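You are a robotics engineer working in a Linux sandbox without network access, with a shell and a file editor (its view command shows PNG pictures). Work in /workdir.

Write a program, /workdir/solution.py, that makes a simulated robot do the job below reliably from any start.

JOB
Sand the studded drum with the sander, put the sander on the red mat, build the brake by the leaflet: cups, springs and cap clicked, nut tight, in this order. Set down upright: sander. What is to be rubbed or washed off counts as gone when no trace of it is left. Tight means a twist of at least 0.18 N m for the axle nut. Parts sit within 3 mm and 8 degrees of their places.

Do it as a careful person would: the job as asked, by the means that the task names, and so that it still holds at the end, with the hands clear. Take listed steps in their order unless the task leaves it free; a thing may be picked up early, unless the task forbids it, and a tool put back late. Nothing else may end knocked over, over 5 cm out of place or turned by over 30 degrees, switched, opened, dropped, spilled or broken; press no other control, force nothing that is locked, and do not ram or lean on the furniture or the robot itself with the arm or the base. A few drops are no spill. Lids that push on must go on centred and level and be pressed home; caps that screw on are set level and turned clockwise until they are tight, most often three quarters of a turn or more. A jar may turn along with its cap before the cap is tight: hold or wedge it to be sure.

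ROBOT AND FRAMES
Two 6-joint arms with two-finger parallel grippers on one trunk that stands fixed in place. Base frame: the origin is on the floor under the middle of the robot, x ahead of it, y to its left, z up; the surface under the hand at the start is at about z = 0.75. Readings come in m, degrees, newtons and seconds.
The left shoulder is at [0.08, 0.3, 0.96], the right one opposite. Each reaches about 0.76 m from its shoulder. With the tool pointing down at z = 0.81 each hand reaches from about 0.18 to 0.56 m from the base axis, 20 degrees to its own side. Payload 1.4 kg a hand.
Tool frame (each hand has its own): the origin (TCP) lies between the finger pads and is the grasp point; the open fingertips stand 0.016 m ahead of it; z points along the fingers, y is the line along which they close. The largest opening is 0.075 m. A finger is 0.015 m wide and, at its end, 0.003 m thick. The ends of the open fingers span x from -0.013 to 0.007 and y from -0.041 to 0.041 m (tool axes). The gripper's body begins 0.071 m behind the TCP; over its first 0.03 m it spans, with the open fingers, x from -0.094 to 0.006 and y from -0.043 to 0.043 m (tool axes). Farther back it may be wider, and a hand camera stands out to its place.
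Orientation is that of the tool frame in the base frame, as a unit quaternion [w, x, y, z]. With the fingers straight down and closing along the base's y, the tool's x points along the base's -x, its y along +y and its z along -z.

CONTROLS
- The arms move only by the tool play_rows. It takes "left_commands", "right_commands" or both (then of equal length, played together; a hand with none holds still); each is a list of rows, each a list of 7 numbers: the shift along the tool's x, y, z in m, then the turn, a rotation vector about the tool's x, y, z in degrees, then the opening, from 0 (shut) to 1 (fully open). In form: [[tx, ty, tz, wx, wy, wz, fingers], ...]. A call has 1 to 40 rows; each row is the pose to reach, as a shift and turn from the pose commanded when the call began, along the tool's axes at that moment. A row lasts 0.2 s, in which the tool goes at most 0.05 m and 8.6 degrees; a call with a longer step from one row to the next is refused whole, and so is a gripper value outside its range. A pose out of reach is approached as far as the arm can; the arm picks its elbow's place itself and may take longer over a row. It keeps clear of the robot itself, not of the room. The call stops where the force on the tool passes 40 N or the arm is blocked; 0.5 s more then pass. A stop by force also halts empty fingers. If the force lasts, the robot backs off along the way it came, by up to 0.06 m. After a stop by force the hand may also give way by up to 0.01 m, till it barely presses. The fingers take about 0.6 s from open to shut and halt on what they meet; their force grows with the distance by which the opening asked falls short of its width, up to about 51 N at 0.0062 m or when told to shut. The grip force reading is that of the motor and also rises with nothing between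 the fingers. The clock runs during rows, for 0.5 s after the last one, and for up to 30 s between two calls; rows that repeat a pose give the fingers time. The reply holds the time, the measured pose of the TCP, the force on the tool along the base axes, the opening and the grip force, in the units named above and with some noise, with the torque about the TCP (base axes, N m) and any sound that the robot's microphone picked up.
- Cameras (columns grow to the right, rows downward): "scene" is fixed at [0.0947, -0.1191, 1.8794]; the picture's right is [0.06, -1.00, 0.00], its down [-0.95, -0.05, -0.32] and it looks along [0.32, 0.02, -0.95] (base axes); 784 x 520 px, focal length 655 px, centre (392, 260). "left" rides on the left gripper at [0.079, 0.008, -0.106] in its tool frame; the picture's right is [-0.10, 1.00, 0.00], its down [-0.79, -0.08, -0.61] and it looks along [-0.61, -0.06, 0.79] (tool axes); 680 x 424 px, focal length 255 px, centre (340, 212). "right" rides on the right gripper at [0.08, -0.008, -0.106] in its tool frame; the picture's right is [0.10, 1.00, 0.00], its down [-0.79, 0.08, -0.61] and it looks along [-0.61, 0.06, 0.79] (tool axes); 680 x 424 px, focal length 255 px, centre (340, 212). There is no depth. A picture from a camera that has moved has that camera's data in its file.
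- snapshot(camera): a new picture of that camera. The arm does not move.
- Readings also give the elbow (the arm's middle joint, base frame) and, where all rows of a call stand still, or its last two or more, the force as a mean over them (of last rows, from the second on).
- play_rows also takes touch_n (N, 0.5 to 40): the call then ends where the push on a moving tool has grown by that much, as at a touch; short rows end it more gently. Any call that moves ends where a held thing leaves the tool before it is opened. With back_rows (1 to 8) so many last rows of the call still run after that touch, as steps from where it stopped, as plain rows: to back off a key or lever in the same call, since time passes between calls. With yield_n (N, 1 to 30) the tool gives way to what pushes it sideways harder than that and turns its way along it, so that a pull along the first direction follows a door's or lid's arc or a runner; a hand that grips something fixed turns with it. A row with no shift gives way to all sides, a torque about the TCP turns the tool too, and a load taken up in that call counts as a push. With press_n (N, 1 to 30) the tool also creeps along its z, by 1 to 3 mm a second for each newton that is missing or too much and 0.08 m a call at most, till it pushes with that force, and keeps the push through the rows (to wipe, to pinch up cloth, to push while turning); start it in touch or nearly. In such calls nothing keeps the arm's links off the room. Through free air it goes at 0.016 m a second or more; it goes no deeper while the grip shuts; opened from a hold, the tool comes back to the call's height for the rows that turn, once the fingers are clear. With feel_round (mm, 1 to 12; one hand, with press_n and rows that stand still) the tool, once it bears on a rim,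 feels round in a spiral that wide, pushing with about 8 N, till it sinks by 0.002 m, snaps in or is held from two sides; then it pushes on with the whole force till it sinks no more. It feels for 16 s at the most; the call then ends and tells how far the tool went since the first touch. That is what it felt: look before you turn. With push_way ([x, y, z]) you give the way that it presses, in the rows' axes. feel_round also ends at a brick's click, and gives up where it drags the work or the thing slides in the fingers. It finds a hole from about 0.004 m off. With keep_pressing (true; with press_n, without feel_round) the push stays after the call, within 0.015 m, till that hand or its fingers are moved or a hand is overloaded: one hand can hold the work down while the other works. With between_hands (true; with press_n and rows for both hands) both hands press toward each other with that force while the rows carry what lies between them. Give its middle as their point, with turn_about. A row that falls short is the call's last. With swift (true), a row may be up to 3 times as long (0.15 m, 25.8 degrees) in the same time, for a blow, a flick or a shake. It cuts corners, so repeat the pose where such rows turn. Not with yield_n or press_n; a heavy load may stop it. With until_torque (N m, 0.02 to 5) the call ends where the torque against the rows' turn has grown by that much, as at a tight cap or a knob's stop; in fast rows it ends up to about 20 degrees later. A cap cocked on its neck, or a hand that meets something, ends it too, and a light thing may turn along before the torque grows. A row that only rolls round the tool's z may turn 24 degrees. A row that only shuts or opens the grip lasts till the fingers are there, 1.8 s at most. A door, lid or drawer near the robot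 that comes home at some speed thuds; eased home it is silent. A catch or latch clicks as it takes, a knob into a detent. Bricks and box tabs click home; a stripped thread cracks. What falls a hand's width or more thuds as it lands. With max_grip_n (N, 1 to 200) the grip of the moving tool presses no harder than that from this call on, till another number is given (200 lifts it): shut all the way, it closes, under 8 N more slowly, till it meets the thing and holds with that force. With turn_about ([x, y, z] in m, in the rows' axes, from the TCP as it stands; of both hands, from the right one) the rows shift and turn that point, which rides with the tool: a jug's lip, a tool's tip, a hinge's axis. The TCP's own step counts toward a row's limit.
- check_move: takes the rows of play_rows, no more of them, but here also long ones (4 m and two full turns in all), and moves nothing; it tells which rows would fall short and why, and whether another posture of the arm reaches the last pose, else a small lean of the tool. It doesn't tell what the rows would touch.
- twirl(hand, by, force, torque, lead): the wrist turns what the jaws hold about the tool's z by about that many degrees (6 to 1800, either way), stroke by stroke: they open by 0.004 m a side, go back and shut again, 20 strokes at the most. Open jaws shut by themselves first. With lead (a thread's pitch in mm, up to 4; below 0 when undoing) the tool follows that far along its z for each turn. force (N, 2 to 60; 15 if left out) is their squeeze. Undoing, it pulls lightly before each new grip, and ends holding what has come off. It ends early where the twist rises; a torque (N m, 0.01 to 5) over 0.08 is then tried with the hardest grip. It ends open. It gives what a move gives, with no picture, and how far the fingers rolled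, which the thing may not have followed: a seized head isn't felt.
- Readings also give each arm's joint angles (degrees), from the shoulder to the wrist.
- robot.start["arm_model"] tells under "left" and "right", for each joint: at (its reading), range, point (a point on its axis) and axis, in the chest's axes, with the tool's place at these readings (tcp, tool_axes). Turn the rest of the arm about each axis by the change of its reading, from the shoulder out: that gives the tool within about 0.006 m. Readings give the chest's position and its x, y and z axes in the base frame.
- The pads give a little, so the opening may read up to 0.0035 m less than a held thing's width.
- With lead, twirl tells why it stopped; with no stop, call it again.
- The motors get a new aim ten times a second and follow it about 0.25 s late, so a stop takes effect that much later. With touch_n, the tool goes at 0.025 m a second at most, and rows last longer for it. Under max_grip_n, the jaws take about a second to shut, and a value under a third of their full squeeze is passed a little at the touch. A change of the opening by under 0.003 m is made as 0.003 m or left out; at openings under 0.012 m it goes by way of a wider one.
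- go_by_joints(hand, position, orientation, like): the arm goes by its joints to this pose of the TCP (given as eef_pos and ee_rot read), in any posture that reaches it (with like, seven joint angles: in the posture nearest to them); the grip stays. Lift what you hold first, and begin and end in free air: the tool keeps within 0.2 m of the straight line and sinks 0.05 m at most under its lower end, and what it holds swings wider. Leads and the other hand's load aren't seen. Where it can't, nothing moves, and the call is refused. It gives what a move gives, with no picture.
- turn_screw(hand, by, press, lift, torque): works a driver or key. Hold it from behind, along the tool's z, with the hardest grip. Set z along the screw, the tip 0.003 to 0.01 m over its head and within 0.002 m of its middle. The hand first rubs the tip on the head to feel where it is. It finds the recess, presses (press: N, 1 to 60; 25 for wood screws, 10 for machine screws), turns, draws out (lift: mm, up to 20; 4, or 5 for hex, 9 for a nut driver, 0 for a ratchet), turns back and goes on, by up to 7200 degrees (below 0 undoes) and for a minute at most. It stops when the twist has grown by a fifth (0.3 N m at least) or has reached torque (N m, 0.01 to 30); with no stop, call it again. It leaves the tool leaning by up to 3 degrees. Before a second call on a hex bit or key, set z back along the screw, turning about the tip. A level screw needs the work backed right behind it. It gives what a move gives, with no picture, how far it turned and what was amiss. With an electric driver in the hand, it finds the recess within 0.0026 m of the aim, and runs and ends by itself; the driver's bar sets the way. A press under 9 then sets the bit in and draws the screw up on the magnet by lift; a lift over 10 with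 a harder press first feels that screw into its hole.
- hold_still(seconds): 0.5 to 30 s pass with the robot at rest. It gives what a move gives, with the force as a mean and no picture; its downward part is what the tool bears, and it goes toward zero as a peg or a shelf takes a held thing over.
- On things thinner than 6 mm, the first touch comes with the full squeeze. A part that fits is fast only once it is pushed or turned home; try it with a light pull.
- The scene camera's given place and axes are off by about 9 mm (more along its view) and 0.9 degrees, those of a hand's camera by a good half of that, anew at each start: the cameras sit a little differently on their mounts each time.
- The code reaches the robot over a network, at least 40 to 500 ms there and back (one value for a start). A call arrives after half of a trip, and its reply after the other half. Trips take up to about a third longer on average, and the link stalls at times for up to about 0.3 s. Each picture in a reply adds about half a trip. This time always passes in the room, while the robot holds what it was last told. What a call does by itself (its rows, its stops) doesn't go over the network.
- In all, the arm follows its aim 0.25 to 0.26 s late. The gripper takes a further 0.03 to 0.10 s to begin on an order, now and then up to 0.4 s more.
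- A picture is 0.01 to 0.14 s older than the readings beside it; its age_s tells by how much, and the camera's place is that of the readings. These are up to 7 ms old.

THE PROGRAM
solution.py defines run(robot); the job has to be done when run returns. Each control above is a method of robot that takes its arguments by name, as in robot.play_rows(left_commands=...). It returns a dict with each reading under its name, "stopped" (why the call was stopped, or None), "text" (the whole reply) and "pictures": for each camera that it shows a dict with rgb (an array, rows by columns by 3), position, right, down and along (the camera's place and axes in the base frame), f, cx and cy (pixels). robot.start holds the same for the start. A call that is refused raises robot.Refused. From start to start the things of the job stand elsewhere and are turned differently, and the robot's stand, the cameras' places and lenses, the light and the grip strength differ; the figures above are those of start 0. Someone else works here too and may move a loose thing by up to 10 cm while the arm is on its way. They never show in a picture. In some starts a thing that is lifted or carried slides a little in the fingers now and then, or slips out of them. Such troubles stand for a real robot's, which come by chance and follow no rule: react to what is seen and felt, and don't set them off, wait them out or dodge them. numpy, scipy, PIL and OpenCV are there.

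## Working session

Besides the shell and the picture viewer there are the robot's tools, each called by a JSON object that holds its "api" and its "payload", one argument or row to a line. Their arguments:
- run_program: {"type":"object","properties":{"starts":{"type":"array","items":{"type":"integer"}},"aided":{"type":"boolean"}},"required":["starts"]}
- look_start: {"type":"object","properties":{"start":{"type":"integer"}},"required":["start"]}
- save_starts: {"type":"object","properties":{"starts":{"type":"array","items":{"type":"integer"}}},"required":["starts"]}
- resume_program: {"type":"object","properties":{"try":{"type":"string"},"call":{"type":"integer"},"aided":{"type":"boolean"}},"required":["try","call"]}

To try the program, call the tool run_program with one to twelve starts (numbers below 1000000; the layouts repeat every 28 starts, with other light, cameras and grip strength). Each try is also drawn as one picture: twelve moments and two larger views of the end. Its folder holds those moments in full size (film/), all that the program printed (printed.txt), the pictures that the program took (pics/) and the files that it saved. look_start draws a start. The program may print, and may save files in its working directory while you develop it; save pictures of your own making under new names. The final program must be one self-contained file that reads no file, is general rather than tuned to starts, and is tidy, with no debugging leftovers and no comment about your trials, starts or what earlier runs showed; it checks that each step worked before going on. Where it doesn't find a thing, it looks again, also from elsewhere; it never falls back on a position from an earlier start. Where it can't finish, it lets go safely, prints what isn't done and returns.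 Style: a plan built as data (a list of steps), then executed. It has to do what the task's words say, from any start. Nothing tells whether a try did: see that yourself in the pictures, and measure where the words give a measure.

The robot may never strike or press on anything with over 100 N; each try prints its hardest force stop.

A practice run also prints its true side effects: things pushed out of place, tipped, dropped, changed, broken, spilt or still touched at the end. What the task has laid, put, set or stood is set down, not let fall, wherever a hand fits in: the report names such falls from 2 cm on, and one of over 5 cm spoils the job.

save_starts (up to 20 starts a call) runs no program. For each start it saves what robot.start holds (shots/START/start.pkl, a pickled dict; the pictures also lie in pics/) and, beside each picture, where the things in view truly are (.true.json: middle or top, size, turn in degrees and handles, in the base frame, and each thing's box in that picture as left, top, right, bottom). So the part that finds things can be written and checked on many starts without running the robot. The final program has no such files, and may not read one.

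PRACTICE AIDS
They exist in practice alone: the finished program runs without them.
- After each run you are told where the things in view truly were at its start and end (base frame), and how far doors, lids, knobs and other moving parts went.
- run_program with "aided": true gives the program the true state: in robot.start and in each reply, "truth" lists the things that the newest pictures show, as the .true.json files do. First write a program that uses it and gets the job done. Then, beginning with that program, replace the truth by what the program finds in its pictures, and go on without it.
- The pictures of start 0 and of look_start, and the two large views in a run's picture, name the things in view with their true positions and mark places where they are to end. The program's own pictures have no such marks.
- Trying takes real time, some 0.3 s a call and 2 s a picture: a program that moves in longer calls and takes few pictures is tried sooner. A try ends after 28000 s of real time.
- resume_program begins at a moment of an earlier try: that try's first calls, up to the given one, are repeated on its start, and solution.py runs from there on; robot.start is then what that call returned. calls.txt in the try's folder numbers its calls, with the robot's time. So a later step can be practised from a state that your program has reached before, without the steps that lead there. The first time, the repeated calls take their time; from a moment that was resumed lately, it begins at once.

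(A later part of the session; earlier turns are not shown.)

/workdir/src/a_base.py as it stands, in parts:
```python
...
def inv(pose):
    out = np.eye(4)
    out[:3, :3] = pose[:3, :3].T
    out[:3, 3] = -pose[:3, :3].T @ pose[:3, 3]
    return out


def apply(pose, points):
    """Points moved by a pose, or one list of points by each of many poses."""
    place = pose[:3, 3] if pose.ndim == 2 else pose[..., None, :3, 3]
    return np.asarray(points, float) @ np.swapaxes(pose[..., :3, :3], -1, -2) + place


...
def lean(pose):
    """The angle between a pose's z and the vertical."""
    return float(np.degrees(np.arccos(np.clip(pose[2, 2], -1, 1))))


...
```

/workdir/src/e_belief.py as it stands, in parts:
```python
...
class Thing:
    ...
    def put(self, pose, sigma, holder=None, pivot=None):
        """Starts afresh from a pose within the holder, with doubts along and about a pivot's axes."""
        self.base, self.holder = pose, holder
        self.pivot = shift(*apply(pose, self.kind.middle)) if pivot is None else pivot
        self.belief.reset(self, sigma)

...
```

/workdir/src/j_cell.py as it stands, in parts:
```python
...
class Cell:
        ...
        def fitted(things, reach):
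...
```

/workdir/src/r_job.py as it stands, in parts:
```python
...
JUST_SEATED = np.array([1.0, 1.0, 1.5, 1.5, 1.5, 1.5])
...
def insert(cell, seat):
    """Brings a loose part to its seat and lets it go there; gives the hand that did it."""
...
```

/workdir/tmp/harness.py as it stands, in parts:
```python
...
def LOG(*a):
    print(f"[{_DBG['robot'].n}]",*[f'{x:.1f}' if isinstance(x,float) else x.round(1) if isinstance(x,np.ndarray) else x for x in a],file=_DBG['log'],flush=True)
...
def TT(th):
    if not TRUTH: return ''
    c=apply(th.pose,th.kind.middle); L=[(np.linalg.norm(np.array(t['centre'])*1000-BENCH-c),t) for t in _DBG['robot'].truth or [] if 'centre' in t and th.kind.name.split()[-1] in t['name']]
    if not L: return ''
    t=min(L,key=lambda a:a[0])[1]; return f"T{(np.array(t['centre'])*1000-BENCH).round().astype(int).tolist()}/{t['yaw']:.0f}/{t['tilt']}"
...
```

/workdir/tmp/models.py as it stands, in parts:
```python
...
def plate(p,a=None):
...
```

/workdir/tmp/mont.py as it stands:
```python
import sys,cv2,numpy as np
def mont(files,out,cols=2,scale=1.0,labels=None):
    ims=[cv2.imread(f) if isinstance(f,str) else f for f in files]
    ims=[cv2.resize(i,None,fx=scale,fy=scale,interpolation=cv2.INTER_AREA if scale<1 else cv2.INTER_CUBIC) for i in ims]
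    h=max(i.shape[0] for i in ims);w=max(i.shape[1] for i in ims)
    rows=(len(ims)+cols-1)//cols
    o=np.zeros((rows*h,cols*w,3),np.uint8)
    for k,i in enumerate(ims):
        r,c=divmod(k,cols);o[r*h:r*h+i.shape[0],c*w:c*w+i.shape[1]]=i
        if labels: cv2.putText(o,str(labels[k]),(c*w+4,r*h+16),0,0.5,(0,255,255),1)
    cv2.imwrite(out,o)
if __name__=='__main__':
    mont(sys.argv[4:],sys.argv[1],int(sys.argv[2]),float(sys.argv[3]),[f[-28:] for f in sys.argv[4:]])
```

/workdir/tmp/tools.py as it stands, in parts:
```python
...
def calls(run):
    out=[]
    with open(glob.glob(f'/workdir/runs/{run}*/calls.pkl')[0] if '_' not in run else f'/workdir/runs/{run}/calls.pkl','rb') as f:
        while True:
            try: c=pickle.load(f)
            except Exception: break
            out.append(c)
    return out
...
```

{"api": "resume_program", "payload": {
  "try": "061_start23",
  "call": 275,
  "aided": true
}}

```text
start 23: the program ran to its end; ended at 897 s after 106 calls; force stops 0; side effects: none; picture: runs/062_start23/film.png
truly, at the start (base frame, m): sander middle [0.285, -0.061, 0.768], turned 177.0 degrees; studded drum middle [0.497, -0.168, 0.798], turned 108.0 degrees; red mat top [0.31, -0.22, 0.755], turned -90.0 degrees; wheel cylinder middle [0.317, 0.33, 0.763], turned -131.0 degrees; relined shoe middle [0.436, 0.477, 0.764], turned 117.0 degrees; wheel bearing middle [0.335, 0.256, 0.756], turned -63.0 degrees; relined shoe middle [0.42, 0.369, 0.764], turned -90.0 degrees; wheel bearing middle [0.317, 0.184, 0.756], turned -81.0 degrees; spacer tube middle [0.436, -0.005, 0.772], turned 58.0 degrees; axle washer middle [0.315, 0.085, 0.763], turned -90.0 degrees; hold-down cup middle [0.338, 0.47, 0.756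], turned -80.0 degrees; hold-down cup middle [0.258, 0.281, 0.756], turned 168.0 degrees; return spring middle [0.513, 0.272, 0.754], turned -142.0 degrees; return spring middle [0.613, 0.195, 0.754], turned -82.0 degrees; axle nut middle [0.316, 0.012, 0.756], turned 39.0 degrees; dust cap middle [0.629, 0.41, 0.765], turned 38.0 degrees
truly, at the end (base frame, m): sander middle [0.308, -0.219, 0.773], turned 30.0 degrees; studded drum middle [0.509, -0.171, 0.798], turned 105.0 degrees; red mat top [0.31, -0.22, 0.755], turned -90.0 degrees; wheel cylinder middle [0.551, 0.12, 0.809], turned -90.0 degrees; relined shoe middle [0.494, 0.159, 0.809], turned 90.0 degrees; wheel bearing middle [0.335, 0.256, 0.756], turned -63.0 degrees; relined shoe middle [0.494, 0.081, 0.809], turned -90.0 degrees; wheel bearing middle [0.317, 0.184, 0.756], turned -81.0 degrees; spacer tube middle [0.436, -0.005, 0.772], turned 58.0 degrees; axle washer middle [0.315, 0.085, 0.763], turned -90.0 degrees; hold-down cup middle [0.495, 0.176, 0.817], turned 160.0 degrees; hold-down cup middle [0.495, 0.064, 0.817], turned 131.0 degrees; return spring middle [0.513, 0.272, 0.754], turned -142.0 degrees; return spring middle [0.532, 0.12, 0.813], turned 87.0 degrees; axle nut middle [0.316, 0.012, 0.756], turned 39.0 degrees; dust cap middle [0.629, 0.41, 0.765], turned 38.0 degrees
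click the far spring in: the spring is not where it should be
click the far spring in: the right arm is too short
click the far spring in: no hand can get at the spring
click the far spring in: no hand can get at the spring
click the far spring in: no hand can get at the spring
click the far spring in: no hand can get at the spring
click the far spring in: no hand can get at the spring
click the far spring in: no hand can get at the spring
click the far spring in: no hand can get at the spring
click the far spring in: no hand can get at the spring
click the far spring in: no hand can get at the spring
click the far spring in: no hand can get at the spring
click the far spring in: no hand can get at the spring
click the far spring in: the right arm is too short
```

```bash
cd /workdir; ls runs | tail -2; tmp/lg 062_23 0 9999 "resumed|took|down|FAILED|tug|STEP|sits|route|HEARD|roll|sink|again|perched|choose|NARROW|bear" 150 | head -56
```

```text
061_start6
062_start23
[0] resumed 275 0.002
[0] STEP 8 click the far spring in t 714.6 cpu 1.0
[0] route spring 7.3 38 l430@[605 193 5]:3.1 l430@[325 251 17]:0.8 r89@[325 251 17]:0.5 r89@[525 120 67]:0.7
[2] roll 6 6.9833207 6.9833207 T[613,195,4]/-82/72
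[4] roll 0 4.7702703 4.7702703 T[613,195,4]/-82/72
[9] took spring left off [-7.6 3.6 1.9 -0.4 -1 0.9] opening 0.0 [-1.6 1.7 5.4]
[10] FAILED click the far spring in the spring is not where it should be fit:2858 insert:2841 fetch:1720 take:1668 grip:1644
[18] roll -144 6.987008 -2.6519387 T[618,191,4]/-85/72
[18] roll 0 6.9999995 6.9999995 T[618,191,4]/-85/72
[18] roll 6 6.9999995 6.9999995 T[618,191,4]/-85/72
[18] roll 0 6.991327 6.991327 T[618,191,4]/-85/72
[18] again 0 spring False 2.17 [613.1 190.3 4.2]
[18] route spring 7.3 42 l429@[609 190 5]:3.2 l429@[325 251 17]:0.7 r89@[325 251 17]:0.5 r89@[526 120 67]:0.7
[20] roll 6 6.990645 6.990645 T[618,191,4]/-85/72
[22] roll -6 3.5 3.5 T[618,191,4]/-85/72
[28] took spring left off [1.1 -0.9 1.5 -0.2 -0 0.4] opening 8.3 [-1.8 0.6 9.1]
[30] roll -12 3.5 3.5 T[618,191,36]/-84/56
[30] route spring 4.1 42 l1@[609 191 39]:0.0 l1@[325 251 17]:0.7 r89@[325 251 17]:0.5 r89@[526 120 67]:0.7
[33] look l bearing:0.79/204 f0.78 s1.2 
[35] roll -6 3.5 3.5 T[325,251,37]/60/50
[37] down [0.9 -1 -0.3] [0.1 -2.1 5.3]
[41] roll 6 3.9967694 3.9967694 T[328,250,14]/59/60
[41] route spring 1.2 14 r89@[325 249 17]:0.6 r89@[526 120 67]:0.7
[45] roll 0 3.5 3.5 T[328,250,14]/59/60
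[47] roll 0 3.5 3.5 T[328,250,14]/59/60
[53] took spring right off [-0.2 -1.8 -0.5 0.3 0 0.2] opening 8.4 [-0.3 -1.5 -0.5]
[55] roll 0 3.5 3.5 T[325,249,45]/58/59
[55] route spring 0.5 1 r1@[322 249 50]:0.0 r1@[526 120 67]:0.5
[55] NARROW -1.0 [20 7.3]
[57] roll 0 3.5 3.5 T[529,122,88]/90/1
[63] roll 24 1.2444855 1.1666666 T[532,121,73]/90/1
[66] sink [0 0.] 3.0 [0 0.4 1.1] [0.4 0.1 -0.3] [0 0.4 3.2] T[532,120,63]/90/1 
[70] roll -36 0.0 0.0 T[532,120,63]/87/0
[70] sits True [0.2 1.3 0.7] T[532,120,63]/87/0
[70] choose 3.8 right 126.0
[70] NARROW -1.2 [5.4 10.6]
[72] roll 78 1.2086062 0.0 T[532,120,63]/87/0
[72] FAILED click the far spring in the right arm is too short fit:2864 press:1928 go:954 line:951 joints_for:865
[75] roll -180 0.0 0.0 T[532,120,63]/87/0
[75] sits True [1.1 0.2 3.1] T[532,120,63]/87/0
[75] choose inf left 170.0
[75] FAILED click the far spring in no hand can get at the spring fit:2864 press:1920 best_hold:1513
[78] roll -180 0.0 0.0 T[532,120,63]/87/0
[78] sits True [1.1 0.2 3.1] T[532,120,63]/87/0
[78] choose inf left 170.0
[78] FAILED click the far spring in no hand can get at the spring fit:2864 press:1920 best_hold:1513
[81] roll -180 0.0 0.0 T[532,120,63]/87/0
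[81] sits True [1.1 0.2 3.1] T[532,120,63]/87/0
[81] choose inf left 170.0
[81] FAILED click the far spring in no hand can get at the spring fit:2864 press:1920 best_hold:1513
[84] roll -180 0.0 0.0 T[532,120,63]/87/0
[84] sits True [1.1 0.2 3.1] T[532,120,63]/87/0
[84] choose inf left 170.0
[84] FAILED click the far spring in no hand can get at the spring fit:2864 press:1920 best_hold:1513
[87] roll -180 0.0 0.0 T[532,120,63]/87/0
[87] sits True [1.1 0.2 3.1] T[532,120,63]/87/0
```

```bash
cd /workdir; tmp/e <<'E'
sub('j_cell','if scores.max() < max(scores[np.abs(rolls) < 20].max(), 0) + 1.0:','if scores.max() < max(scores[np.abs(rolls) < 20].max(), 0.9) + 1.3:')
sub('j_cell','''    LOG("roll", rolls[scores.argmax()], scores.max(), scores[np.abs(rolls) < 20].max(), TT(spring))
''','''    if scores.max() > 1 and abs(rolls[scores.argmax()]) > 20: LOG("roll", rolls[scores.argmax()], float(scores.max()), float(scores[np.abs(rolls) < 20].max()), TT(spring))
''')
cut('r_job','def off_seat(','def check_seat','''def seated_pose(cell, seat):
    """Of a seat's poses, the one nearest to its thing."""
    return min(seat.poses, key=functools.partial(twist, inv(cell.plate.pose) @ cell.fitted[seat].pose))


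def off_seat(cell, seat):
    """How far a fitted thing is from its seat: sideways, in height and in tilt."""
    thing, pose = cell.fitted[seat], cell.plate.pose @ seated_pose(cell, seat)
    off = apply(thing.pose, thing.kind.middle) - apply(pose, thing.kind.middle)
    return np.array([np.hypot(*off[:2]), abs(off[2]), lean(inv(pose) @ thing.pose)])


''')
sub('r_job','off_seat(cell, thing)','off_seat(cell, seat)')
sub('r_job','thing.put(thing.base, JUST_SEATED','thing.put(seated_pose(cell, seat), JUST_SEATED')
E
tmp/b 9 061_start23 275 061_start21 406 061_start25 355 061_start6 399 061_start10 240 061_start24 654; grep -h saved runs/061_start24/log.txt | tail -1
```

```text
[654] saved before 12 654
```

{"api": "resume_program", "payload": {
  "try": "061_start21",
  "call": 406,
  "aided": true
}}

```text
start 21: the program ran to its end; ended at 1325 s after 169 calls; force stops 0; side effects: none; picture: runs/063_start21/film.png
truly, at the start (base frame, m): sander middle [0.34, -0.103, 0.768], turned -138.0 degrees; studded drum middle [0.556, -0.184, 0.798], turned 153.0 degrees; red mat top [0.36, -0.22, 0.755], turned -90.0 degrees; wheel cylinder middle [0.795, 0.331, 0.763], turned -169.0 degrees; relined shoe middle [0.46, 0.465, 0.764], turned 78.0 degrees; wheel bearing middle [0.427, 0.061, 0.756], turned 51.0 degrees; relined shoe middle [0.414, 0.339, 0.764], turned -115.0 degrees; wheel bearing middle [0.313, 0.24, 0.756], turned -166.0 degrees; spacer tube middle [0.331, 0.166, 0.772], turned 156.0 degrees; axle washer middle [0.365, 0.085, 0.763], turned -90.0 degrees; hold-down cup middle [0.312, 0.524, 0.756], turned -43.0 degrees; hold-down cup middle [0.323, 0.433, 0.756], turned -164.0 degrees; return spring middle [0.585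, 0.32, 0.762], turned -90.0 degrees; return spring middle [0.778, 0.4, 0.754], turned 5.0 degrees; axle nut middle [0.454, -0.015, 0.756], turned -128.0 degrees; dust cap middle [0.605, 0.508, 0.765], turned 108.0 degrees
truly, at the end (base frame, m): sander middle [0.356, -0.222, 0.773], turned -77.0 degrees; studded drum middle [0.559, -0.185, 0.798], turned 153.0 degrees; red mat top [0.36, -0.22, 0.755], turned -90.0 degrees; wheel cylinder middle [0.601, 0.12, 0.809], turned 91.0 degrees; relined shoe middle [0.544, 0.159, 0.809], turned 90.0 degrees; wheel bearing middle [0.427, 0.061, 0.756], turned 51.0 degrees; relined shoe middle [0.545, 0.08, 0.809], turned -90.0 degrees; wheel bearing middle [0.313, 0.24, 0.756], turned -166.0 degrees; spacer tube middle [0.331, 0.166, 0.772], turned 156.0 degrees; axle washer middle [0.365, 0.085, 0.763], turned -90.0 degrees; hold-down cup middle [0.545, 0.176, 0.817], turned -177.0 degrees; hold-down cup middle [0.545, 0.064, 0.817], turned 105.0 degrees; return spring middle [0.582, 0.12, 0.812], turned -88.0 degrees; return spring middle [0.508, 0.12, 0.812], turned 90.0 degrees; axle nut middle [0.454, -0.015, 0.756], turned -128.0 degrees; dust cap middle [0.605, 0.508, 0.765], turned 108.0 degrees
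click the near spring in: the spring was out of reach and has been drawn nearer
click the near spring in: the spring was out of reach and has been drawn nearer
click the near spring in: the spring was out of reach and has been drawn nearer
```

{"api": "resume_program", "payload": {
  "try": "061_start25",
  "call": 355,
  "aided": true
}}

```text
start 25: the program ran to its end; ended at 1063 s after 161 calls; force stops 0; side effects: none; picture: runs/064_start25/film.png
truly, at the start (base frame, m): sander middle [0.34, -0.028, 0.768], turned -92.0 degrees; studded drum middle [0.517, -0.157, 0.798], turned 177.0 degrees; red mat top [0.36, -0.17, 0.755], turned -90.0 degrees; wheel cylinder middle [0.336, 0.418, 0.763], turned -85.0 degrees; relined shoe middle [0.434, 0.552, 0.764], turned 97.0 degrees; wheel bearing middle [0.403, 0.221, 0.756], turned -68.0 degrees; relined shoe middle [0.421, 0.342, 0.764], turned -179.0 degrees; wheel bearing middle [0.339, 0.305, 0.756], turned -155.0 degrees; spacer tube middle [0.685, 0.248, 0.772], turned -50.0 degrees; axle washer middle [0.365, 0.135, 0.763], turned -90.0 degrees; hold-down cup middle [0.359, 0.473, 0.756], turned 58.0 degrees; hold-down cup middle [0.426, 0.434, 0.756], turned 159.0 degrees; return spring middle [0.548, 0.442, 0.754], turned 15.0 degrees; return spring middle [0.708, 0.381, 0.754], turned -94.0 degrees; axle nut middle [0.426, 0.034, 0.756], turned -78.0 degrees; dust cap middle [0.667, 0.534, 0.765], turned 53.0 degrees
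truly, at the end (base frame, m): sander middle [0.358, -0.17, 0.773], turned -61.0 degrees; studded drum middle [0.531, -0.153, 0.798], turned 178.0 degrees; wheel cylinder middle [0.604, 0.17, 0.811], turned -89.0 degrees; relined shoe middle [0.545, 0.209, 0.809], turned 90.0 degrees; wheel bearing middle [0.406, 0.221, 0.756], turned -68.0 degrees; relined shoe middle [0.544, 0.13, 0.809], turned -90.0 degrees; wheel bearing middle [0.339, 0.305, 0.756], turned -155.0 degrees; spacer tube middle [0.685, 0.248, 0.772], turned -50.0 degrees; axle washer middle [0.365, 0.135, 0.763], turned -90.0 degrees; hold-down cup middle [0.545, 0.226, 0.817], turned -63.0 degrees; hold-down cup middle [0.545, 0.114, 0.817], turned 53.0 degrees; return spring middle [0.508, 0.17, 0.812], turned 90.0 degrees; return spring middle [0.582, 0.17, 0.812], turned 92.0 degrees; axle nut middle [0.426, 0.034, 0.756], turned -78.0 degrees; dust cap middle [0.667, 0.534, 0.765], turned 53.0 degrees; steel disc middle [0.455, -0.58, 0.818], turned 90.0 degrees
click the far spring in: the spring was out of reach and has been drawn nearer
click the far spring in: the spring was out of reach and has been drawn nearer
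```

```bash
cd /workdir; python - <<'E'
import sys; sys.path.insert(0,'tmp')
from tools import *
for run in ('061_start25','064_start25'):
  k=0; last=None
  for n,kw,r in calls(run):
    if n in('overlay','view','start'): continue
    k+=1
    if isinstance(r,dict):
        for t in r.get('truth') or []:
            if 'cylinder' in t['name'] and t['centre'][0]>.58 and t['centre'][2]<.82 and (t['centre'],t['tilt'])!=last: last=(t['centre'],t['tilt']); print(run[:3],k,t['centre'],t['yaw'],t['tilt'])
    if run[:3]=='061' and k>355: break
E
tmp/lg 064_25 0 9999 "took|down|FAILED|tug|STEP|sits|HEARD|roll|again|perched|choose|NARROW|bear " 140 | head -50; grep -h moved runs/06[234]*/log.txt | awk '{print $5,$6}' | sort -n | tail -4 | tr '\n' ';'
```

```text
061 178 [0.598, 0.172, 0.813] -90.0 2
061 179 [0.6, 0.171, 0.814] -90.0 2
061 180 [0.601, 0.171, 0.817] -90.0 3
061 181 [0.598, 0.171, 0.813] -90.0 2
061 182 [0.604, 0.171, 0.812] -90.0 3
061 183 [0.607, 0.169, 0.815] -90.0 4
061 184 [0.605, 0.17, 0.811] -90.0 15
061 185 [0.604, 0.17, 0.811] -89.0 20
064 1 [0.604, 0.17, 0.811] -89.0 20
[0] STEP 8 click the far spring in t 781.2 cpu 1.1
[0] choose 1.3 left 141.3
[11] took spring left off [-1.3 -2 -1.6 0.6 -0.1 -0.1] opening 8.6 [-4 0.6 3.8]
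[11] tug [-21.2 13.3 0 ]
[14] FAILED click the far spring in the spring was out of reach and has been drawn nearer fit:2864 insert:2847 fetch:1712 tug:1663
[22] roll -144 6.8 -2.8 T[707,400,4]/-154/72
[22] again 0 spring False 2.08 [698.5 406.5 4.3]
[22] roll -150 6.8 -2.8 T[707,400,4]/-154/72
[22] roll 102 1.2 -1.9 T[707,400,4]/-154/72
[22] roll 90 1.5 -2.6 T[707,400,4]/-154/72
[22] perched False 2.08 [695.8 409.8 5.2 20.9 -94.9 -126.2]
[22] choose 1.2 left 116.6
[26] roll -138 1.2 0.0 T[707,400,4]/-154/72
[32] took spring left off [-1 -2.5 -0.8 0.9 -0 -0 ] opening 8.6 [-4.5 -0.5 4.6]
[32] tug [-54.2 -9.2 0 ]
[35] FAILED click the far spring in the spring was out of reach and has been drawn nearer fit:2864 insert:2847 fetch:1712 tug:1663
[43] roll -144 7.0 -2.8 T[659,398,4]/-176/72
[43] again 0 spring False 2.15 [651.1 403.6 4.4]
[43] roll -150 6.3 -2.8 T[659,398,4]/-176/72
[43] perched False 2.17 [646.9 406.1 10.2 2 -104.1 -141.1]
[53] took spring left off [-2.8 -1.3 -3.2 0.4 -0.2 -0.1] opening 8.6 [1.8 0.5 6.4]
[62] down [0.5 -0.7 2.8] [-1.5 -0.6 6.1]
[73] took spring left off [-0.8 1.1 -0.7 -0.2 -0.3 0.1] opening 8.4 [-0.1 0.7 1.5]
[89] sits True [0.3 0.8 0.3] T[582,170,63]/92/0
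[89] choose 4.2 left 132.0
[99] HEARD snap
[100] bear 14 [-2.4 -0.7 5 ] [-4.5 -5.8 -0.2]
[101] bear 20 [-3.8 -0.8 1.3] [-0.2 -2.3 0.7]
[102] bear 25 [0.3 -0.1 4.2] [-1.2 -4.7 0 ]
[103] bear 30 [-6.9 -2.4 -1.2] [-11.2 -0.5 -7.9]
[106] STEP 9 click the near spring in t 958.8 cpu 16.4
[106] NARROW -0.6 [0.3 20 ]
[119] took spring left off [-5.6 -0.2 -1.3 0.1 -1.2 -0 ] opening 8.4 [-1.4 0.8 1.3]
[128] down [-3.6 -1.1 0.7] [-1.4 -0.3 8.9]
[140] took spring right off [-1.1 -0.5 -0.5 0 -0.2 -0 ] opening 8.4 [-1.8 -2.8 0.1]
[153] bear 14 [-3.2 -4.6 4.5] [0.2 0.4 -0.9]
[154] HEARD snap
[154] bear 20 [-0.3 0 2.1] [0.5 -0 -1 ]
[159] roll 150 2.3 1.8 T[508,170,62]/90/0
1.4 5.2;1.6 4.1;1.7 5.3;1.8 8.6;
```

```bash
cd /workdir && wc -l src/*.py && cat tmp/b && cat tmp/e && ls runs | tail -30
```

```text
   130 src/a_base.py
   137 src/b_shape.py
   144 src/c_fit.py
    71 src/d_kin.py
    41 src/dev0.py
    25 src/dev1.py
   139 src/e_belief.py
    66 src/f_parts.py
   302 src/g_hand.py
   159 src/h_room.py
   144 src/i_kinds.py
   152 src/j_cell.py
   151 src/k_route.py
   341 src/l_moves.py
   104 src/m_sand.py
   276 src/n_drum.py
    79 src/o_nut.py
   192 src/p_find.py
   192 src/q_survey.py
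   247 src/r_job.py
  3092 total
#!/bin/bash
# tmp/b upto [run n]...
cd /workdir; U=$1; shift; R=""; while [ -n "$2" ]; do R="$R('$1',$2),"; shift; shift; done; echo "UPTO=$U; RESUME=[$R]" > tmp/par.py; tmp/build.sh tmp/run17.py tmp/par.py; python -c "import ast;ast.parse(open('solution.py').read())"
#!/bin/bash
cd /workdir; export OMP_NUM_THREADS=1; (echo "import sys; sys.path.insert(0,'/workdir/tmp')"; echo "from ed import *"; cat) | python -
057_start4
057_start5
057_start8
057_start9
058_start10
058_start13
058_start4
059_start0
059_start23
059_start24
059_start5
060_start1
060_start16
060_start2
060_start23
060_start24
060_start4
060_start5
060_start7
061_start10
061_start14
061_start21
061_start23
061_start24
061_start25
061_start27
061_start6
062_start23
063_start21
064_start25
```

```bash
cd /workdir && cat src/r_job.py && cat tmp/harness.py && cat tmp/run17.py
```

```text
# ---------------------------------------------------------------------------------------------
# The steps of the job. Each can be begun again after a mishap, and checks its own result.
# ---------------------------------------------------------------------------------------------

JUST_SEATED = np.array([1.0, 1.0, 1.5, 1.5, 1.5, 1.5])


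def sand_drum(cell):
    drum, rusty, tried = cell.the(DRUM), EIGHTHS, {angle: [] for angle in EIGHTHS}
    outward = heading(drum.pose[:3, 3] - shoulder(nearer_hand(cell, drum).side))
    hand = fetch(cell, cell.the(SANDER), shift(*drum.pose[:2, 3], 100) @ rz(outward) @ spins(4), 10).hand
    for _ in range(6):
        rusty = rusty_ones(cell, hand, drum, rusty)
        if not len(rusty):
            return
        for angle in rusty:
            with contextlib.suppress(NoWay):
                rub(cell, hand, drum, angle, tried[angle])
    raise Failed("some rust is left on the drum")


def put_sander_on_mat(cell):
    sander, mat = cell.the(SANDER), cell.the(MAT)
    leg = fetch(cell, sander, mat.pose @ shift(z=5) @ spins(24))
    set_down(cell, leg.hand, leg.target)
    if np.linalg.norm((sander.pose - mat.pose)[:2, 3]) > 15:
        raise Failed("the sander is not on the mat")


def seated_pose(cell, seat):
    """Of a seat's poses, the one nearest to its thing."""
    return min(seat.poses, key=functools.partial(twist, inv(cell.plate.pose) @ cell.fitted[seat].pose))


def off_seat(cell, seat):
    """How far a fitted thing is from its seat: sideways, in height and in tilt."""
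    thing, pose = cell.fitted[seat], cell.plate.pose @ seated_pose(cell, seat)
    off = apply(thing.pose, thing.kind.middle) - apply(pose, thing.kind.middle)
    return np.array([np.hypot(*off[:2]), abs(off[2]), lean(inv(pose) @ thing.pose)])


def check_seat(cell, hand, seat, pressed=True):
    """Makes sure that a thing is in its seat; where one picture leaves doubt, others are taken from other sides."""
    thing = cell.fitted[seat]
    limits = np.array([3.0, seat.slack + 1.2, 8.0] if pressed else [3.5, seat.entry + 1, 15.0]) + [0, 0, 22 * (thing.kind is SPRING)]
    things = list(dict.fromkeys([*cell.marks, thing]))
    seen = cell.look(hand, things)
    LOG("sits", seen, off_seat(cell, seat), TT(thing))
    if seen and (off_seat(cell, seat) < limits).all():
        return
    thing.loosen(ASTRAY)
    sightings = 0
    for _, pose in itertools.islice(outlooks(cell, hand, apply(thing.pose, thing.kind.middle)), 3):
        cell.travel(hand, pose)
        sightings += cell.look(hand, things)
        LOG("sits", sightings, off_seat(cell, seat), TT(thing))
    if sightings < 2 or (off_seat(cell, seat) >= limits).any():
        del cell.fitted[seat]
        raise Lost(thing, "is not in its seat") if sightings < 2 else Failed(f"the {thing.kind.name} sits askew")


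def insert(cell, seat):
    """Brings a loose part to its seat and lets it go there; gives the hand that did it."""
    loose = [thing for thing in cell.things if thing.kind is seat.kind and thing not in cell.fitted.values()]
    thing = min(loose, key=lambda thing: (not thing.holder, np.linalg.norm((thing.pose - cell.the(DRUM).pose)[:2, 3])))
    leg = fetch(cell, thing, cell.plate.pose @ seat.poses, seat.entry + seat.clear)
    hand, goal, clicks = leg.hand, inv(cell.plate.pose) @ leg.target, leg.hand.clicks
    Insertion(cell, thing, seat, goal, leg.grasp.above).run()
    centred = np.hypot(*apply(leg.grasp.pose, GRIP_POINT)[:2]) < 9
    if seat.forces and centred and hand.clicks == clicks and not (seat.clicks and leg.grasp.above):
        bear_down(hand, seat.forces[:3])
    if hand.clicks > clicks:
        cell.clicked.add(thing)
    height = (inv(cell.plate.pose @ goal) @ thing.pose)[2, 3]
    let_go(hand, seat.spare)
    cell.fitted[seat] = thing
    thing.put(goal, JUST_SEATED + [0, 0, max(height, 0), 5 * (seat.kind is SPRING), 0, 0], cell.plate)
    cell.back_off(hand, 40)
    return hand


def fit(cell, seat):
    hand = insert(cell, seat) if seat not in cell.fitted else nearer_hand(cell, cell.plate)
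    thing = cell.fitted[seat]
    for _ in range(0 if not seat.forces else 3 if seat.clicks else 1):
        if thing not in cell.clicked:
            check_seat(cell, hand, seat, False)
            clicks = sum(each.clicks for each in cell.hands)
            hand = press(cell, thing, seat.forces)
            thing.put(seated_pose(cell, seat), JUST_SEATED + [0, 0, 0, 5 * (seat.kind is SPRING), 0, 0], cell.plate)
            if sum(each.clicks for each in cell.hands) > clicks:
                cell.clicked.add(thing)
    if seat.clicks and thing in cell.clicked:
        cell.look(hand, [*cell.marks, thing])
        return
    check_seat(cell, hand, seat)
    if seat.clicks:
        raise Failed(f"the {thing.kind.name} has not clicked")


def bring_drum_near(cell, drum):
    goal = lifting_place(cell, drum)
    for thing, gap in in_the_way(cell, drum, goal[None, :2, 3]).items():
        if gap[0] < 10 and thing.kind in MOVABLE:
            put_aside(cell, thing, lambda spot: path_gaps(drum, goal[None, :2, 3], spot[None])[0] > 55)
    slide_drum(cell, drum, goal)


def fit_drum(cell, seat):
    drum = cell.the(DRUM)
    for _ in range(4):
        plan = carry_plan(cell, drum, drum.pose @ DRUM.turns, np.zeros(4))
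        if plan:
            break
        bring_drum_near(cell, drum)
    else:
        raise Failed("the drum cannot be brought within reach of both hands")
    place, grasps, goal = plan
    goal = inv(cell.plate.pose) @ goal
    try:
        yoke = take_drum(cell, drum, place, grasps)
        yoke.bear((5, 9, 11))
        yoke.settle(shift(z=25) @ yoke.place, (8, 6, 2), 10)
        Lowering(cell, drum, seat, goal).run()
        yoke.bear((7, 3, 0))
    except Failed:
        leave_drum(cell, drum, shift(*drum.pose[:2, 3]) @ rz(heading(drum.pose[:3, 0])), None, JUST_FOUND)
        raise
    turned = rz(heading((inv(cell.plate.pose @ goal) @ drum.pose)[:3, 0]))
    leave_drum(cell, drum, goal @ turned, cell.plate, [0.5, 0.5, 1.5, 0.3, 0.3, 3])
    cell.fitted[seat] = drum
    cell.look(cell.hands[0], [drum])
    check_seat(cell, cell.hands[1], seat)


def tighten_nut(cell):
    tighten(cell, cell.the(NUT))


# ---------------------------------------------------------------------------------------------
# The plan, and its execution.
# ---------------------------------------------------------------------------------------------

ANY_WAY, ACROSS = spins(24), rz([90, -90])
CLICK = {"forces": (14, 20, 25, 30), "clicks": True}


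@dataclass
class Step:
    words: str
    action: object
    seat: Seat = None

    def do(self, cell):
        self.action(cell, *[self.seat] if self.seat else [])


PLAN = [
    Step("find the things", survey),
    Step("sand the drum", sand_drum),
    Step("put the sander on the red mat", put_sander_on_mat),
    Step("set the wheel cylinder in its pocket", fit, Seat(CYLINDER, shift(POCKET, 0, DECK) @ ACROSS, 4.2)),
    *(Step(f"lay the {kind.name} on its pins", fit, Seat(kind, shift(z=SHOE_WEB)[None], 11, point=(0, side * HOLD_DOWN[1], 0)))
      for kind, side in ((RIGHT_SHOE, -1), (LEFT_SHOE, 1))),
    *(Step(f"click the {name} cup on", fit, Seat(CUP, shift(0, side * HOLD_DOWN[1], SHOE_WEB + 2.1) @ ANY_WAY, 7.8, slack=4, **CLICK))
      for name, side in (("right", -1), ("left", 1))),
    *(Step(f"click the {name} spring in", fit,
           Seat(SPRING, shift(side * SPRING_HOLE[0], 0, SHOE_WEB + 7.3) @ ACROSS, 7.5, point=(0, 0, -13), slack=4, **CLICK))
      for name, side in (("far", 1), ("near", -1))),
    Step("slide the inner bearing down the spindle", fit, Seat(BEARING, shift(z=COLLAR_TOP) @ ANY_WAY, SHOULDER_TOP - COLLAR_TOP, 32)),
    Step("slide the spacer down the spindle", fit, Seat(SPACER, shift(z=COLLAR_TOP + 12) @ ANY_WAY, SHOULDER_TOP - COLLAR_TOP - 12, 32)),
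    Step("lower the drum over the shoes", fit_drum, Seat(DRUM, shift(z=DRUM_FOOT) @ ANY_WAY, 44, 85, (0, 0, 40))),
    Step("press the outer bearing into the hub", fit, Seat(BEARING, shift(z=127) @ ANY_WAY, 11.5, 32, forces=(10, 18, 25, 28), spare=8)),
    Step("lay the washer on", fit, Seat(WASHER, shift(z=139) @ ANY_WAY, 17.4, 15, spare=8)),
    Step("set the nut on the spindle", fit, Seat(NUT, shift(z=NUT_START) @ ANY_WAY, 5.4, spare=8)),
    Step("tighten the nut", tighten_nut),
    Step("click the cap on", fit, Seat(CAP, shift(z=133) @ ANY_WAY, 6, 35, spare=8, **CLICK)),
]
ATTEMPTS = 14


def free_hands(cell):
    for hand in cell.hands:
        if not hand.parked:
            hand.weight *= bool(hand.held)
            hand.relax()
            if not hand.held and hand.jaws == 0:
                hand.play([hand.aim], hand.opening + 10)
            cell.back_off(hand, 40)


def empty_hands(cell):
    for hand in cell.hands:
        if hand.held:
            put_aside(cell, hand.held)


def recover(cell, failure):
    """Frees the hands, finds what was lost, sets down what is held and sets up what has tipped over."""
    free_hands(cell)
    for thing in list(cell.lost):
        find_again(cell, thing)
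        cell.lost.remove(thing)
    if not isinstance(failure, Lost):
        empty_hands(cell)
    for thing in cell.things:
        if thing.kind in TIPPED:
            empty_hands(cell)
            stand_up(cell, thing)


def carry_out(cell, step):
    """Does a step, beginning it again after a mishap; raises Failed if it cannot be done."""
    failure = None
    for _ in range(ATTEMPTS):
        try:
            if failure:
                recover(cell, failure)
            return step.do(cell)
        except Failed as error:
            failure = error
            print(f"{step.words}: {failure}")
            LOG("FAILED", step.words, failure, WHERE())
            if isinstance(failure, Hopeless):
                break
            if isinstance(failure, Lost):
                cell.lost.add(failure.thing)
    raise failure


def run(robot):
    cell = Cell(robot)
    for number, step in enumerate(PLAN):
        try:
            carry_out(cell, step)
        except Failed:
            with contextlib.suppress(Failed):
                free_hands(cell)
                empty_hands(cell)
            print("Not done:", "; ".join(step.words for step in PLAN[number:]))
            break
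    else:
        print("The job is done.")
    with contextlib.suppress(Failed):
        cell.park_all()
from types import SimpleNamespace as NS
import pickle as _pk, time as _time, traceback as _tb
np.set_printoptions(precision=2,suppress=True,linewidth=200)
class Rec:
    """logs all calls"""
    def __init__(s,robot):
        s._r=robot; s.start=robot.start; s.Refused=robot.Refused; s.f=open('calls.pkl','wb'); s.n=0; s.truth=robot.start.get('truth'); s.note('start',{},robot.start)
    def note(s,name,kw,r=None):
        if isinstance(r,dict) and r.get('pictures'):
            r=dict(r); r['pictures']={k:{**{a:b for a,b in v.items() if a!='rgb'},'png':cv2.imencode('.png',v['rgb'])[1]} for k,v in r['pictures'].items()}
        _pk.dump((name,kw,r),s.f); s.f.flush()
    def __getattr__(s,name):
        fn=getattr(s._r,name)
        def call(**kw):
            s.n+=1
            try: r=fn(**kw)
            except s.Refused as e: s.note(name,kw,str(e)); raise
            s.note(name,kw,r)
            if r.get('truth'): s.truth=r['truth']
            if r.get('heard'): LOG('HEARD',r['heard'])
            return r
        return call
TRUTH=True
_DBG=dict(n=0,robot=None,pics=True)
def LOG(*a):
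    print(f"[{_DBG['robot'].n}]",*[f'{x:.1f}' if isinstance(x,float) else x.round(1) if isinstance(x,np.ndarray) else x for x in a],file=_DBG['log'],flush=True)
def DEBUG(cell,hand,pic,things,fit,good):
    n=_DBG['robot'].n
    LOG('look',hand.side[0],*[f'{t.kind.name}:{s:.2f}/{c}' for t,s,c in zip(things,fit.scores,fit.counts)],f'f{min(fit.scores[-2:]):.2f} s{fit.surprise:.1f}','' if good else 'BAD')
    eye=inv(hand.camera(fit.mean)[0]); items=[(s.shape,eye@s.frame(fit.mean)[0]) for s in [t.sight for t in things]+hand.sights]
    faces=np.concatenate([apply(p,s.faces) for s,p in items]); px=[]
    for s,p in items[:len(things)]:
        P=apply(p,s.points[s.edges(inv(p)[:3,3])]); P=P[P[:,2]>10]; px.append(pic.project(P[~hidden(P,faces,2.5)]))
    if TRUTH: LOG('   T',*[(t['name'][:6],(np.array(t['centre'])*1000-BENCH).astype(int).tolist(),t['yaw'],t['tilt']) for t in _DBG['robot'].truth or [] if 'centre' in t and any(th.kind.name.split()[-1] in t['name'] and np.linalg.norm(np.array(t['centre'])*1000-BENCH-apply(th.pose,th.kind.middle))<30 for th in things if th.kind is not PLATE)])
    _DBG['robot'].note('overlay',dict(n=n,px=px,good=good,side=hand.side,names=[t.kind.name for t in things]))
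def WHERE(): return ' '.join(f'{f.name}:{f.lineno}' for f in _tb.extract_tb(__import__('sys').exc_info()[2])[2:])
def TT(th):
    if not TRUTH: return ''
    c=apply(th.pose,th.kind.middle); L=[(np.linalg.norm(np.array(t['centre'])*1000-BENCH-c),t) for t in _DBG['robot'].truth or [] if 'centre' in t and th.kind.name.split()[-1] in t['name']]
    if not L: return ''
    t=min(L,key=lambda a:a[0])[1]; return f"T{(np.array(t['centre'])*1000-BENCH).round().astype(int).tolist()}/{t['yaw']:.0f}/{t['tilt']}"
def start_dev(robot):
    robot=Rec(robot); _DBG['robot']=robot; _DBG['log']=open('log.txt','w'); return robot
def truth_pose(t):
    key='centre' if 'centre' in t else 'top'; p=np.array(t[key])*1000-BENCH; n=t['name']; T=shift(p[0],p[1],0)@rz(t['yaw'])
    if n=='relined shoe':
        T=shift(z=14)@T@rx(t['tilt'])@rz(90)@shift(.8,39,0)
        return (LEFT_SHOE,T@rx(180)) if t['tilt']>90 else (RIGHT_SHOE,T)
    if n=='return spring': return SPRING,(shift(z=16.2)@T if t['tilt']<30 else shift(z=5.3)@T@shift(y=-3.8)@rx(72))
    K={'hold-down cup':CUP,'wheel bearing':BEARING,'spacer tube':SPACER,'axle washer':WASHER,'axle nut':NUT,'dust cap':CAP,'sander':SANDER,'studded drum':DRUM,'wheel cylinder':CYLINDER,'red mat':MAT}.get(n)
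    return K,(shift(z=12)@T if K is WASHER else T)
def save_state(cell,name):
    r=cell.robot
    for h in cell.hands+[cell.watcher]: h.robot=None
    cell.robot=None
    class P(_pk.Pickler):
        def persistent_id(s,o):
            if isinstance(o,Seat): return ('S',next(k for k,s in enumerate(PLAN) if s.seat is o))
            if isinstance(o,Grasp):
                for k,v in list(globals().items()):
                    if isinstance(v,Kind) and k.isupper():
                        for i,g in enumerate(v.grasps):
                            if g is o: return ('G',k,i)
            if isinstance(o,Kind): return ('K',next(k for k,v in globals().items() if v is o and k.isupper()))
            if isinstance(o,type) and o.__name__ in globals() and globals()[o.__name__] is o and o.__module__==Kind.__module__: return ('K',o.__name__)
    with open(f'state_{r.n+_DBG["n"]}.pkl','wb') as f: P(f).dump(cell)
    cell.robot=r
    for h in cell.hands+[cell.watcher]: h.robot=r
    LOG('saved',name,r.n+_DBG['n'])
def load_state(robot,path):
    class U(_pk.Unpickler):
        def persistent_load(s,p): return PLAN[p[1]].seat if p[0]=='S' else globals()[p[1]].grasps[p[2]] if p[0]=='G' else globals()[p[1]]
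    cell=U(open(path,'rb')).load(); cell.robot=robot
    if not hasattr(cell,'lost'): cell.lost=set()
    if not hasattr(cell,'watcher'): cell.watcher=Watcher(NS(start=_pk.load(open('/workdir/shots/'+path.split('_start')[1].split('/')[0]+'/start.pkl','rb'))),cell.belief)
    for h in cell.hands+[cell.watcher]: h.robot=robot
    return cell
def first(cell,K): return next(t for t in cell.things if t.kind is K and t.holder is None)
def check_found(cell,T):
    o=[]
    for th in cell.things:
        c=[(np.linalg.norm(apply(th.pose,K.middle)-apply(q,K.middle)),min(np.linalg.norm(pose_step(inv(th.pose@u)@q)[3:]) for u in K.turns)) for K,q in map(truth_pose,T) if K is th.kind]
        if c: d,a=min(c); o.append(f'{d:.0f}' if d<12 and a<15 else f'{th.kind.name}!{d:.0f}/{a:.0f}')
    W=truth_pose(next(t for t in T if t['name']=='axle washer'))[1]@rz(90)@shift(180,35,-12)
    LOG('CHECK',pose_step(inv(W)@cell.plate.pose)[[0,1,5]],*o)
def run(robot):
    import glob
    robot=start_dev(robot); T=list(robot.truth or []); V0=View.__init__
    def wrapped(f):
        def g(s): p=f(s); T.extend(robot.truth or []); return p
        return g
    Hand.snapshot=wrapped(Hand.snapshot); Watcher.snapshot=wrapped(Watcher.snapshot)
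    def vi(s,p,eye,hiders,doubt=.5): V0(s,p,eye,hiders,doubt); robot.note('view',dict(eye=eye,hiders=hiders.astype(np.float32),doubt=doubt))
    View.__init__=vi
    if robot.start['clock']>0:
        def gap(c):
            r=max((h.reply for h in c.hands),key=lambda r:r['clock']); return sum(np.abs(np.subtract(r[k],robot.start[k])).sum() for k in ('left_eef_pos','right_eef_pos'))+abs(r['clock']-robot.start['clock'])/300
        cell,n=min(((load_state(robot,glob.glob(f'/workdir/runs/{a}*/state_{n}.pkl')[0]),n) for a,n in RESUME),key=lambda c:gap(c[0])); _DBG['n']=n; LOG('resumed',n,f'{gap(cell):.3f}')
    else: cell=Cell(robot); cell.step=0
    try:
        for k in range(cell.step,UPTO+1):
            LOG('STEP',k,PLAN[k].words,'t',cell.hands[0].reply['clock'] if hasattr(cell.hands[0],'reply') else 0,'cpu',_time.process_time())
            carry_out(cell,PLAN[k]); cell.step=k+1; save_state(cell,f'before {k+1}')
            if k==0 and T: check_found(cell,T)
        cell.park_all(); LOG('END ok')
    except Failed as e: LOG('END failed',k,e)
    except Exception: LOG('END crash',_tb.format_exc()[-900:])
```

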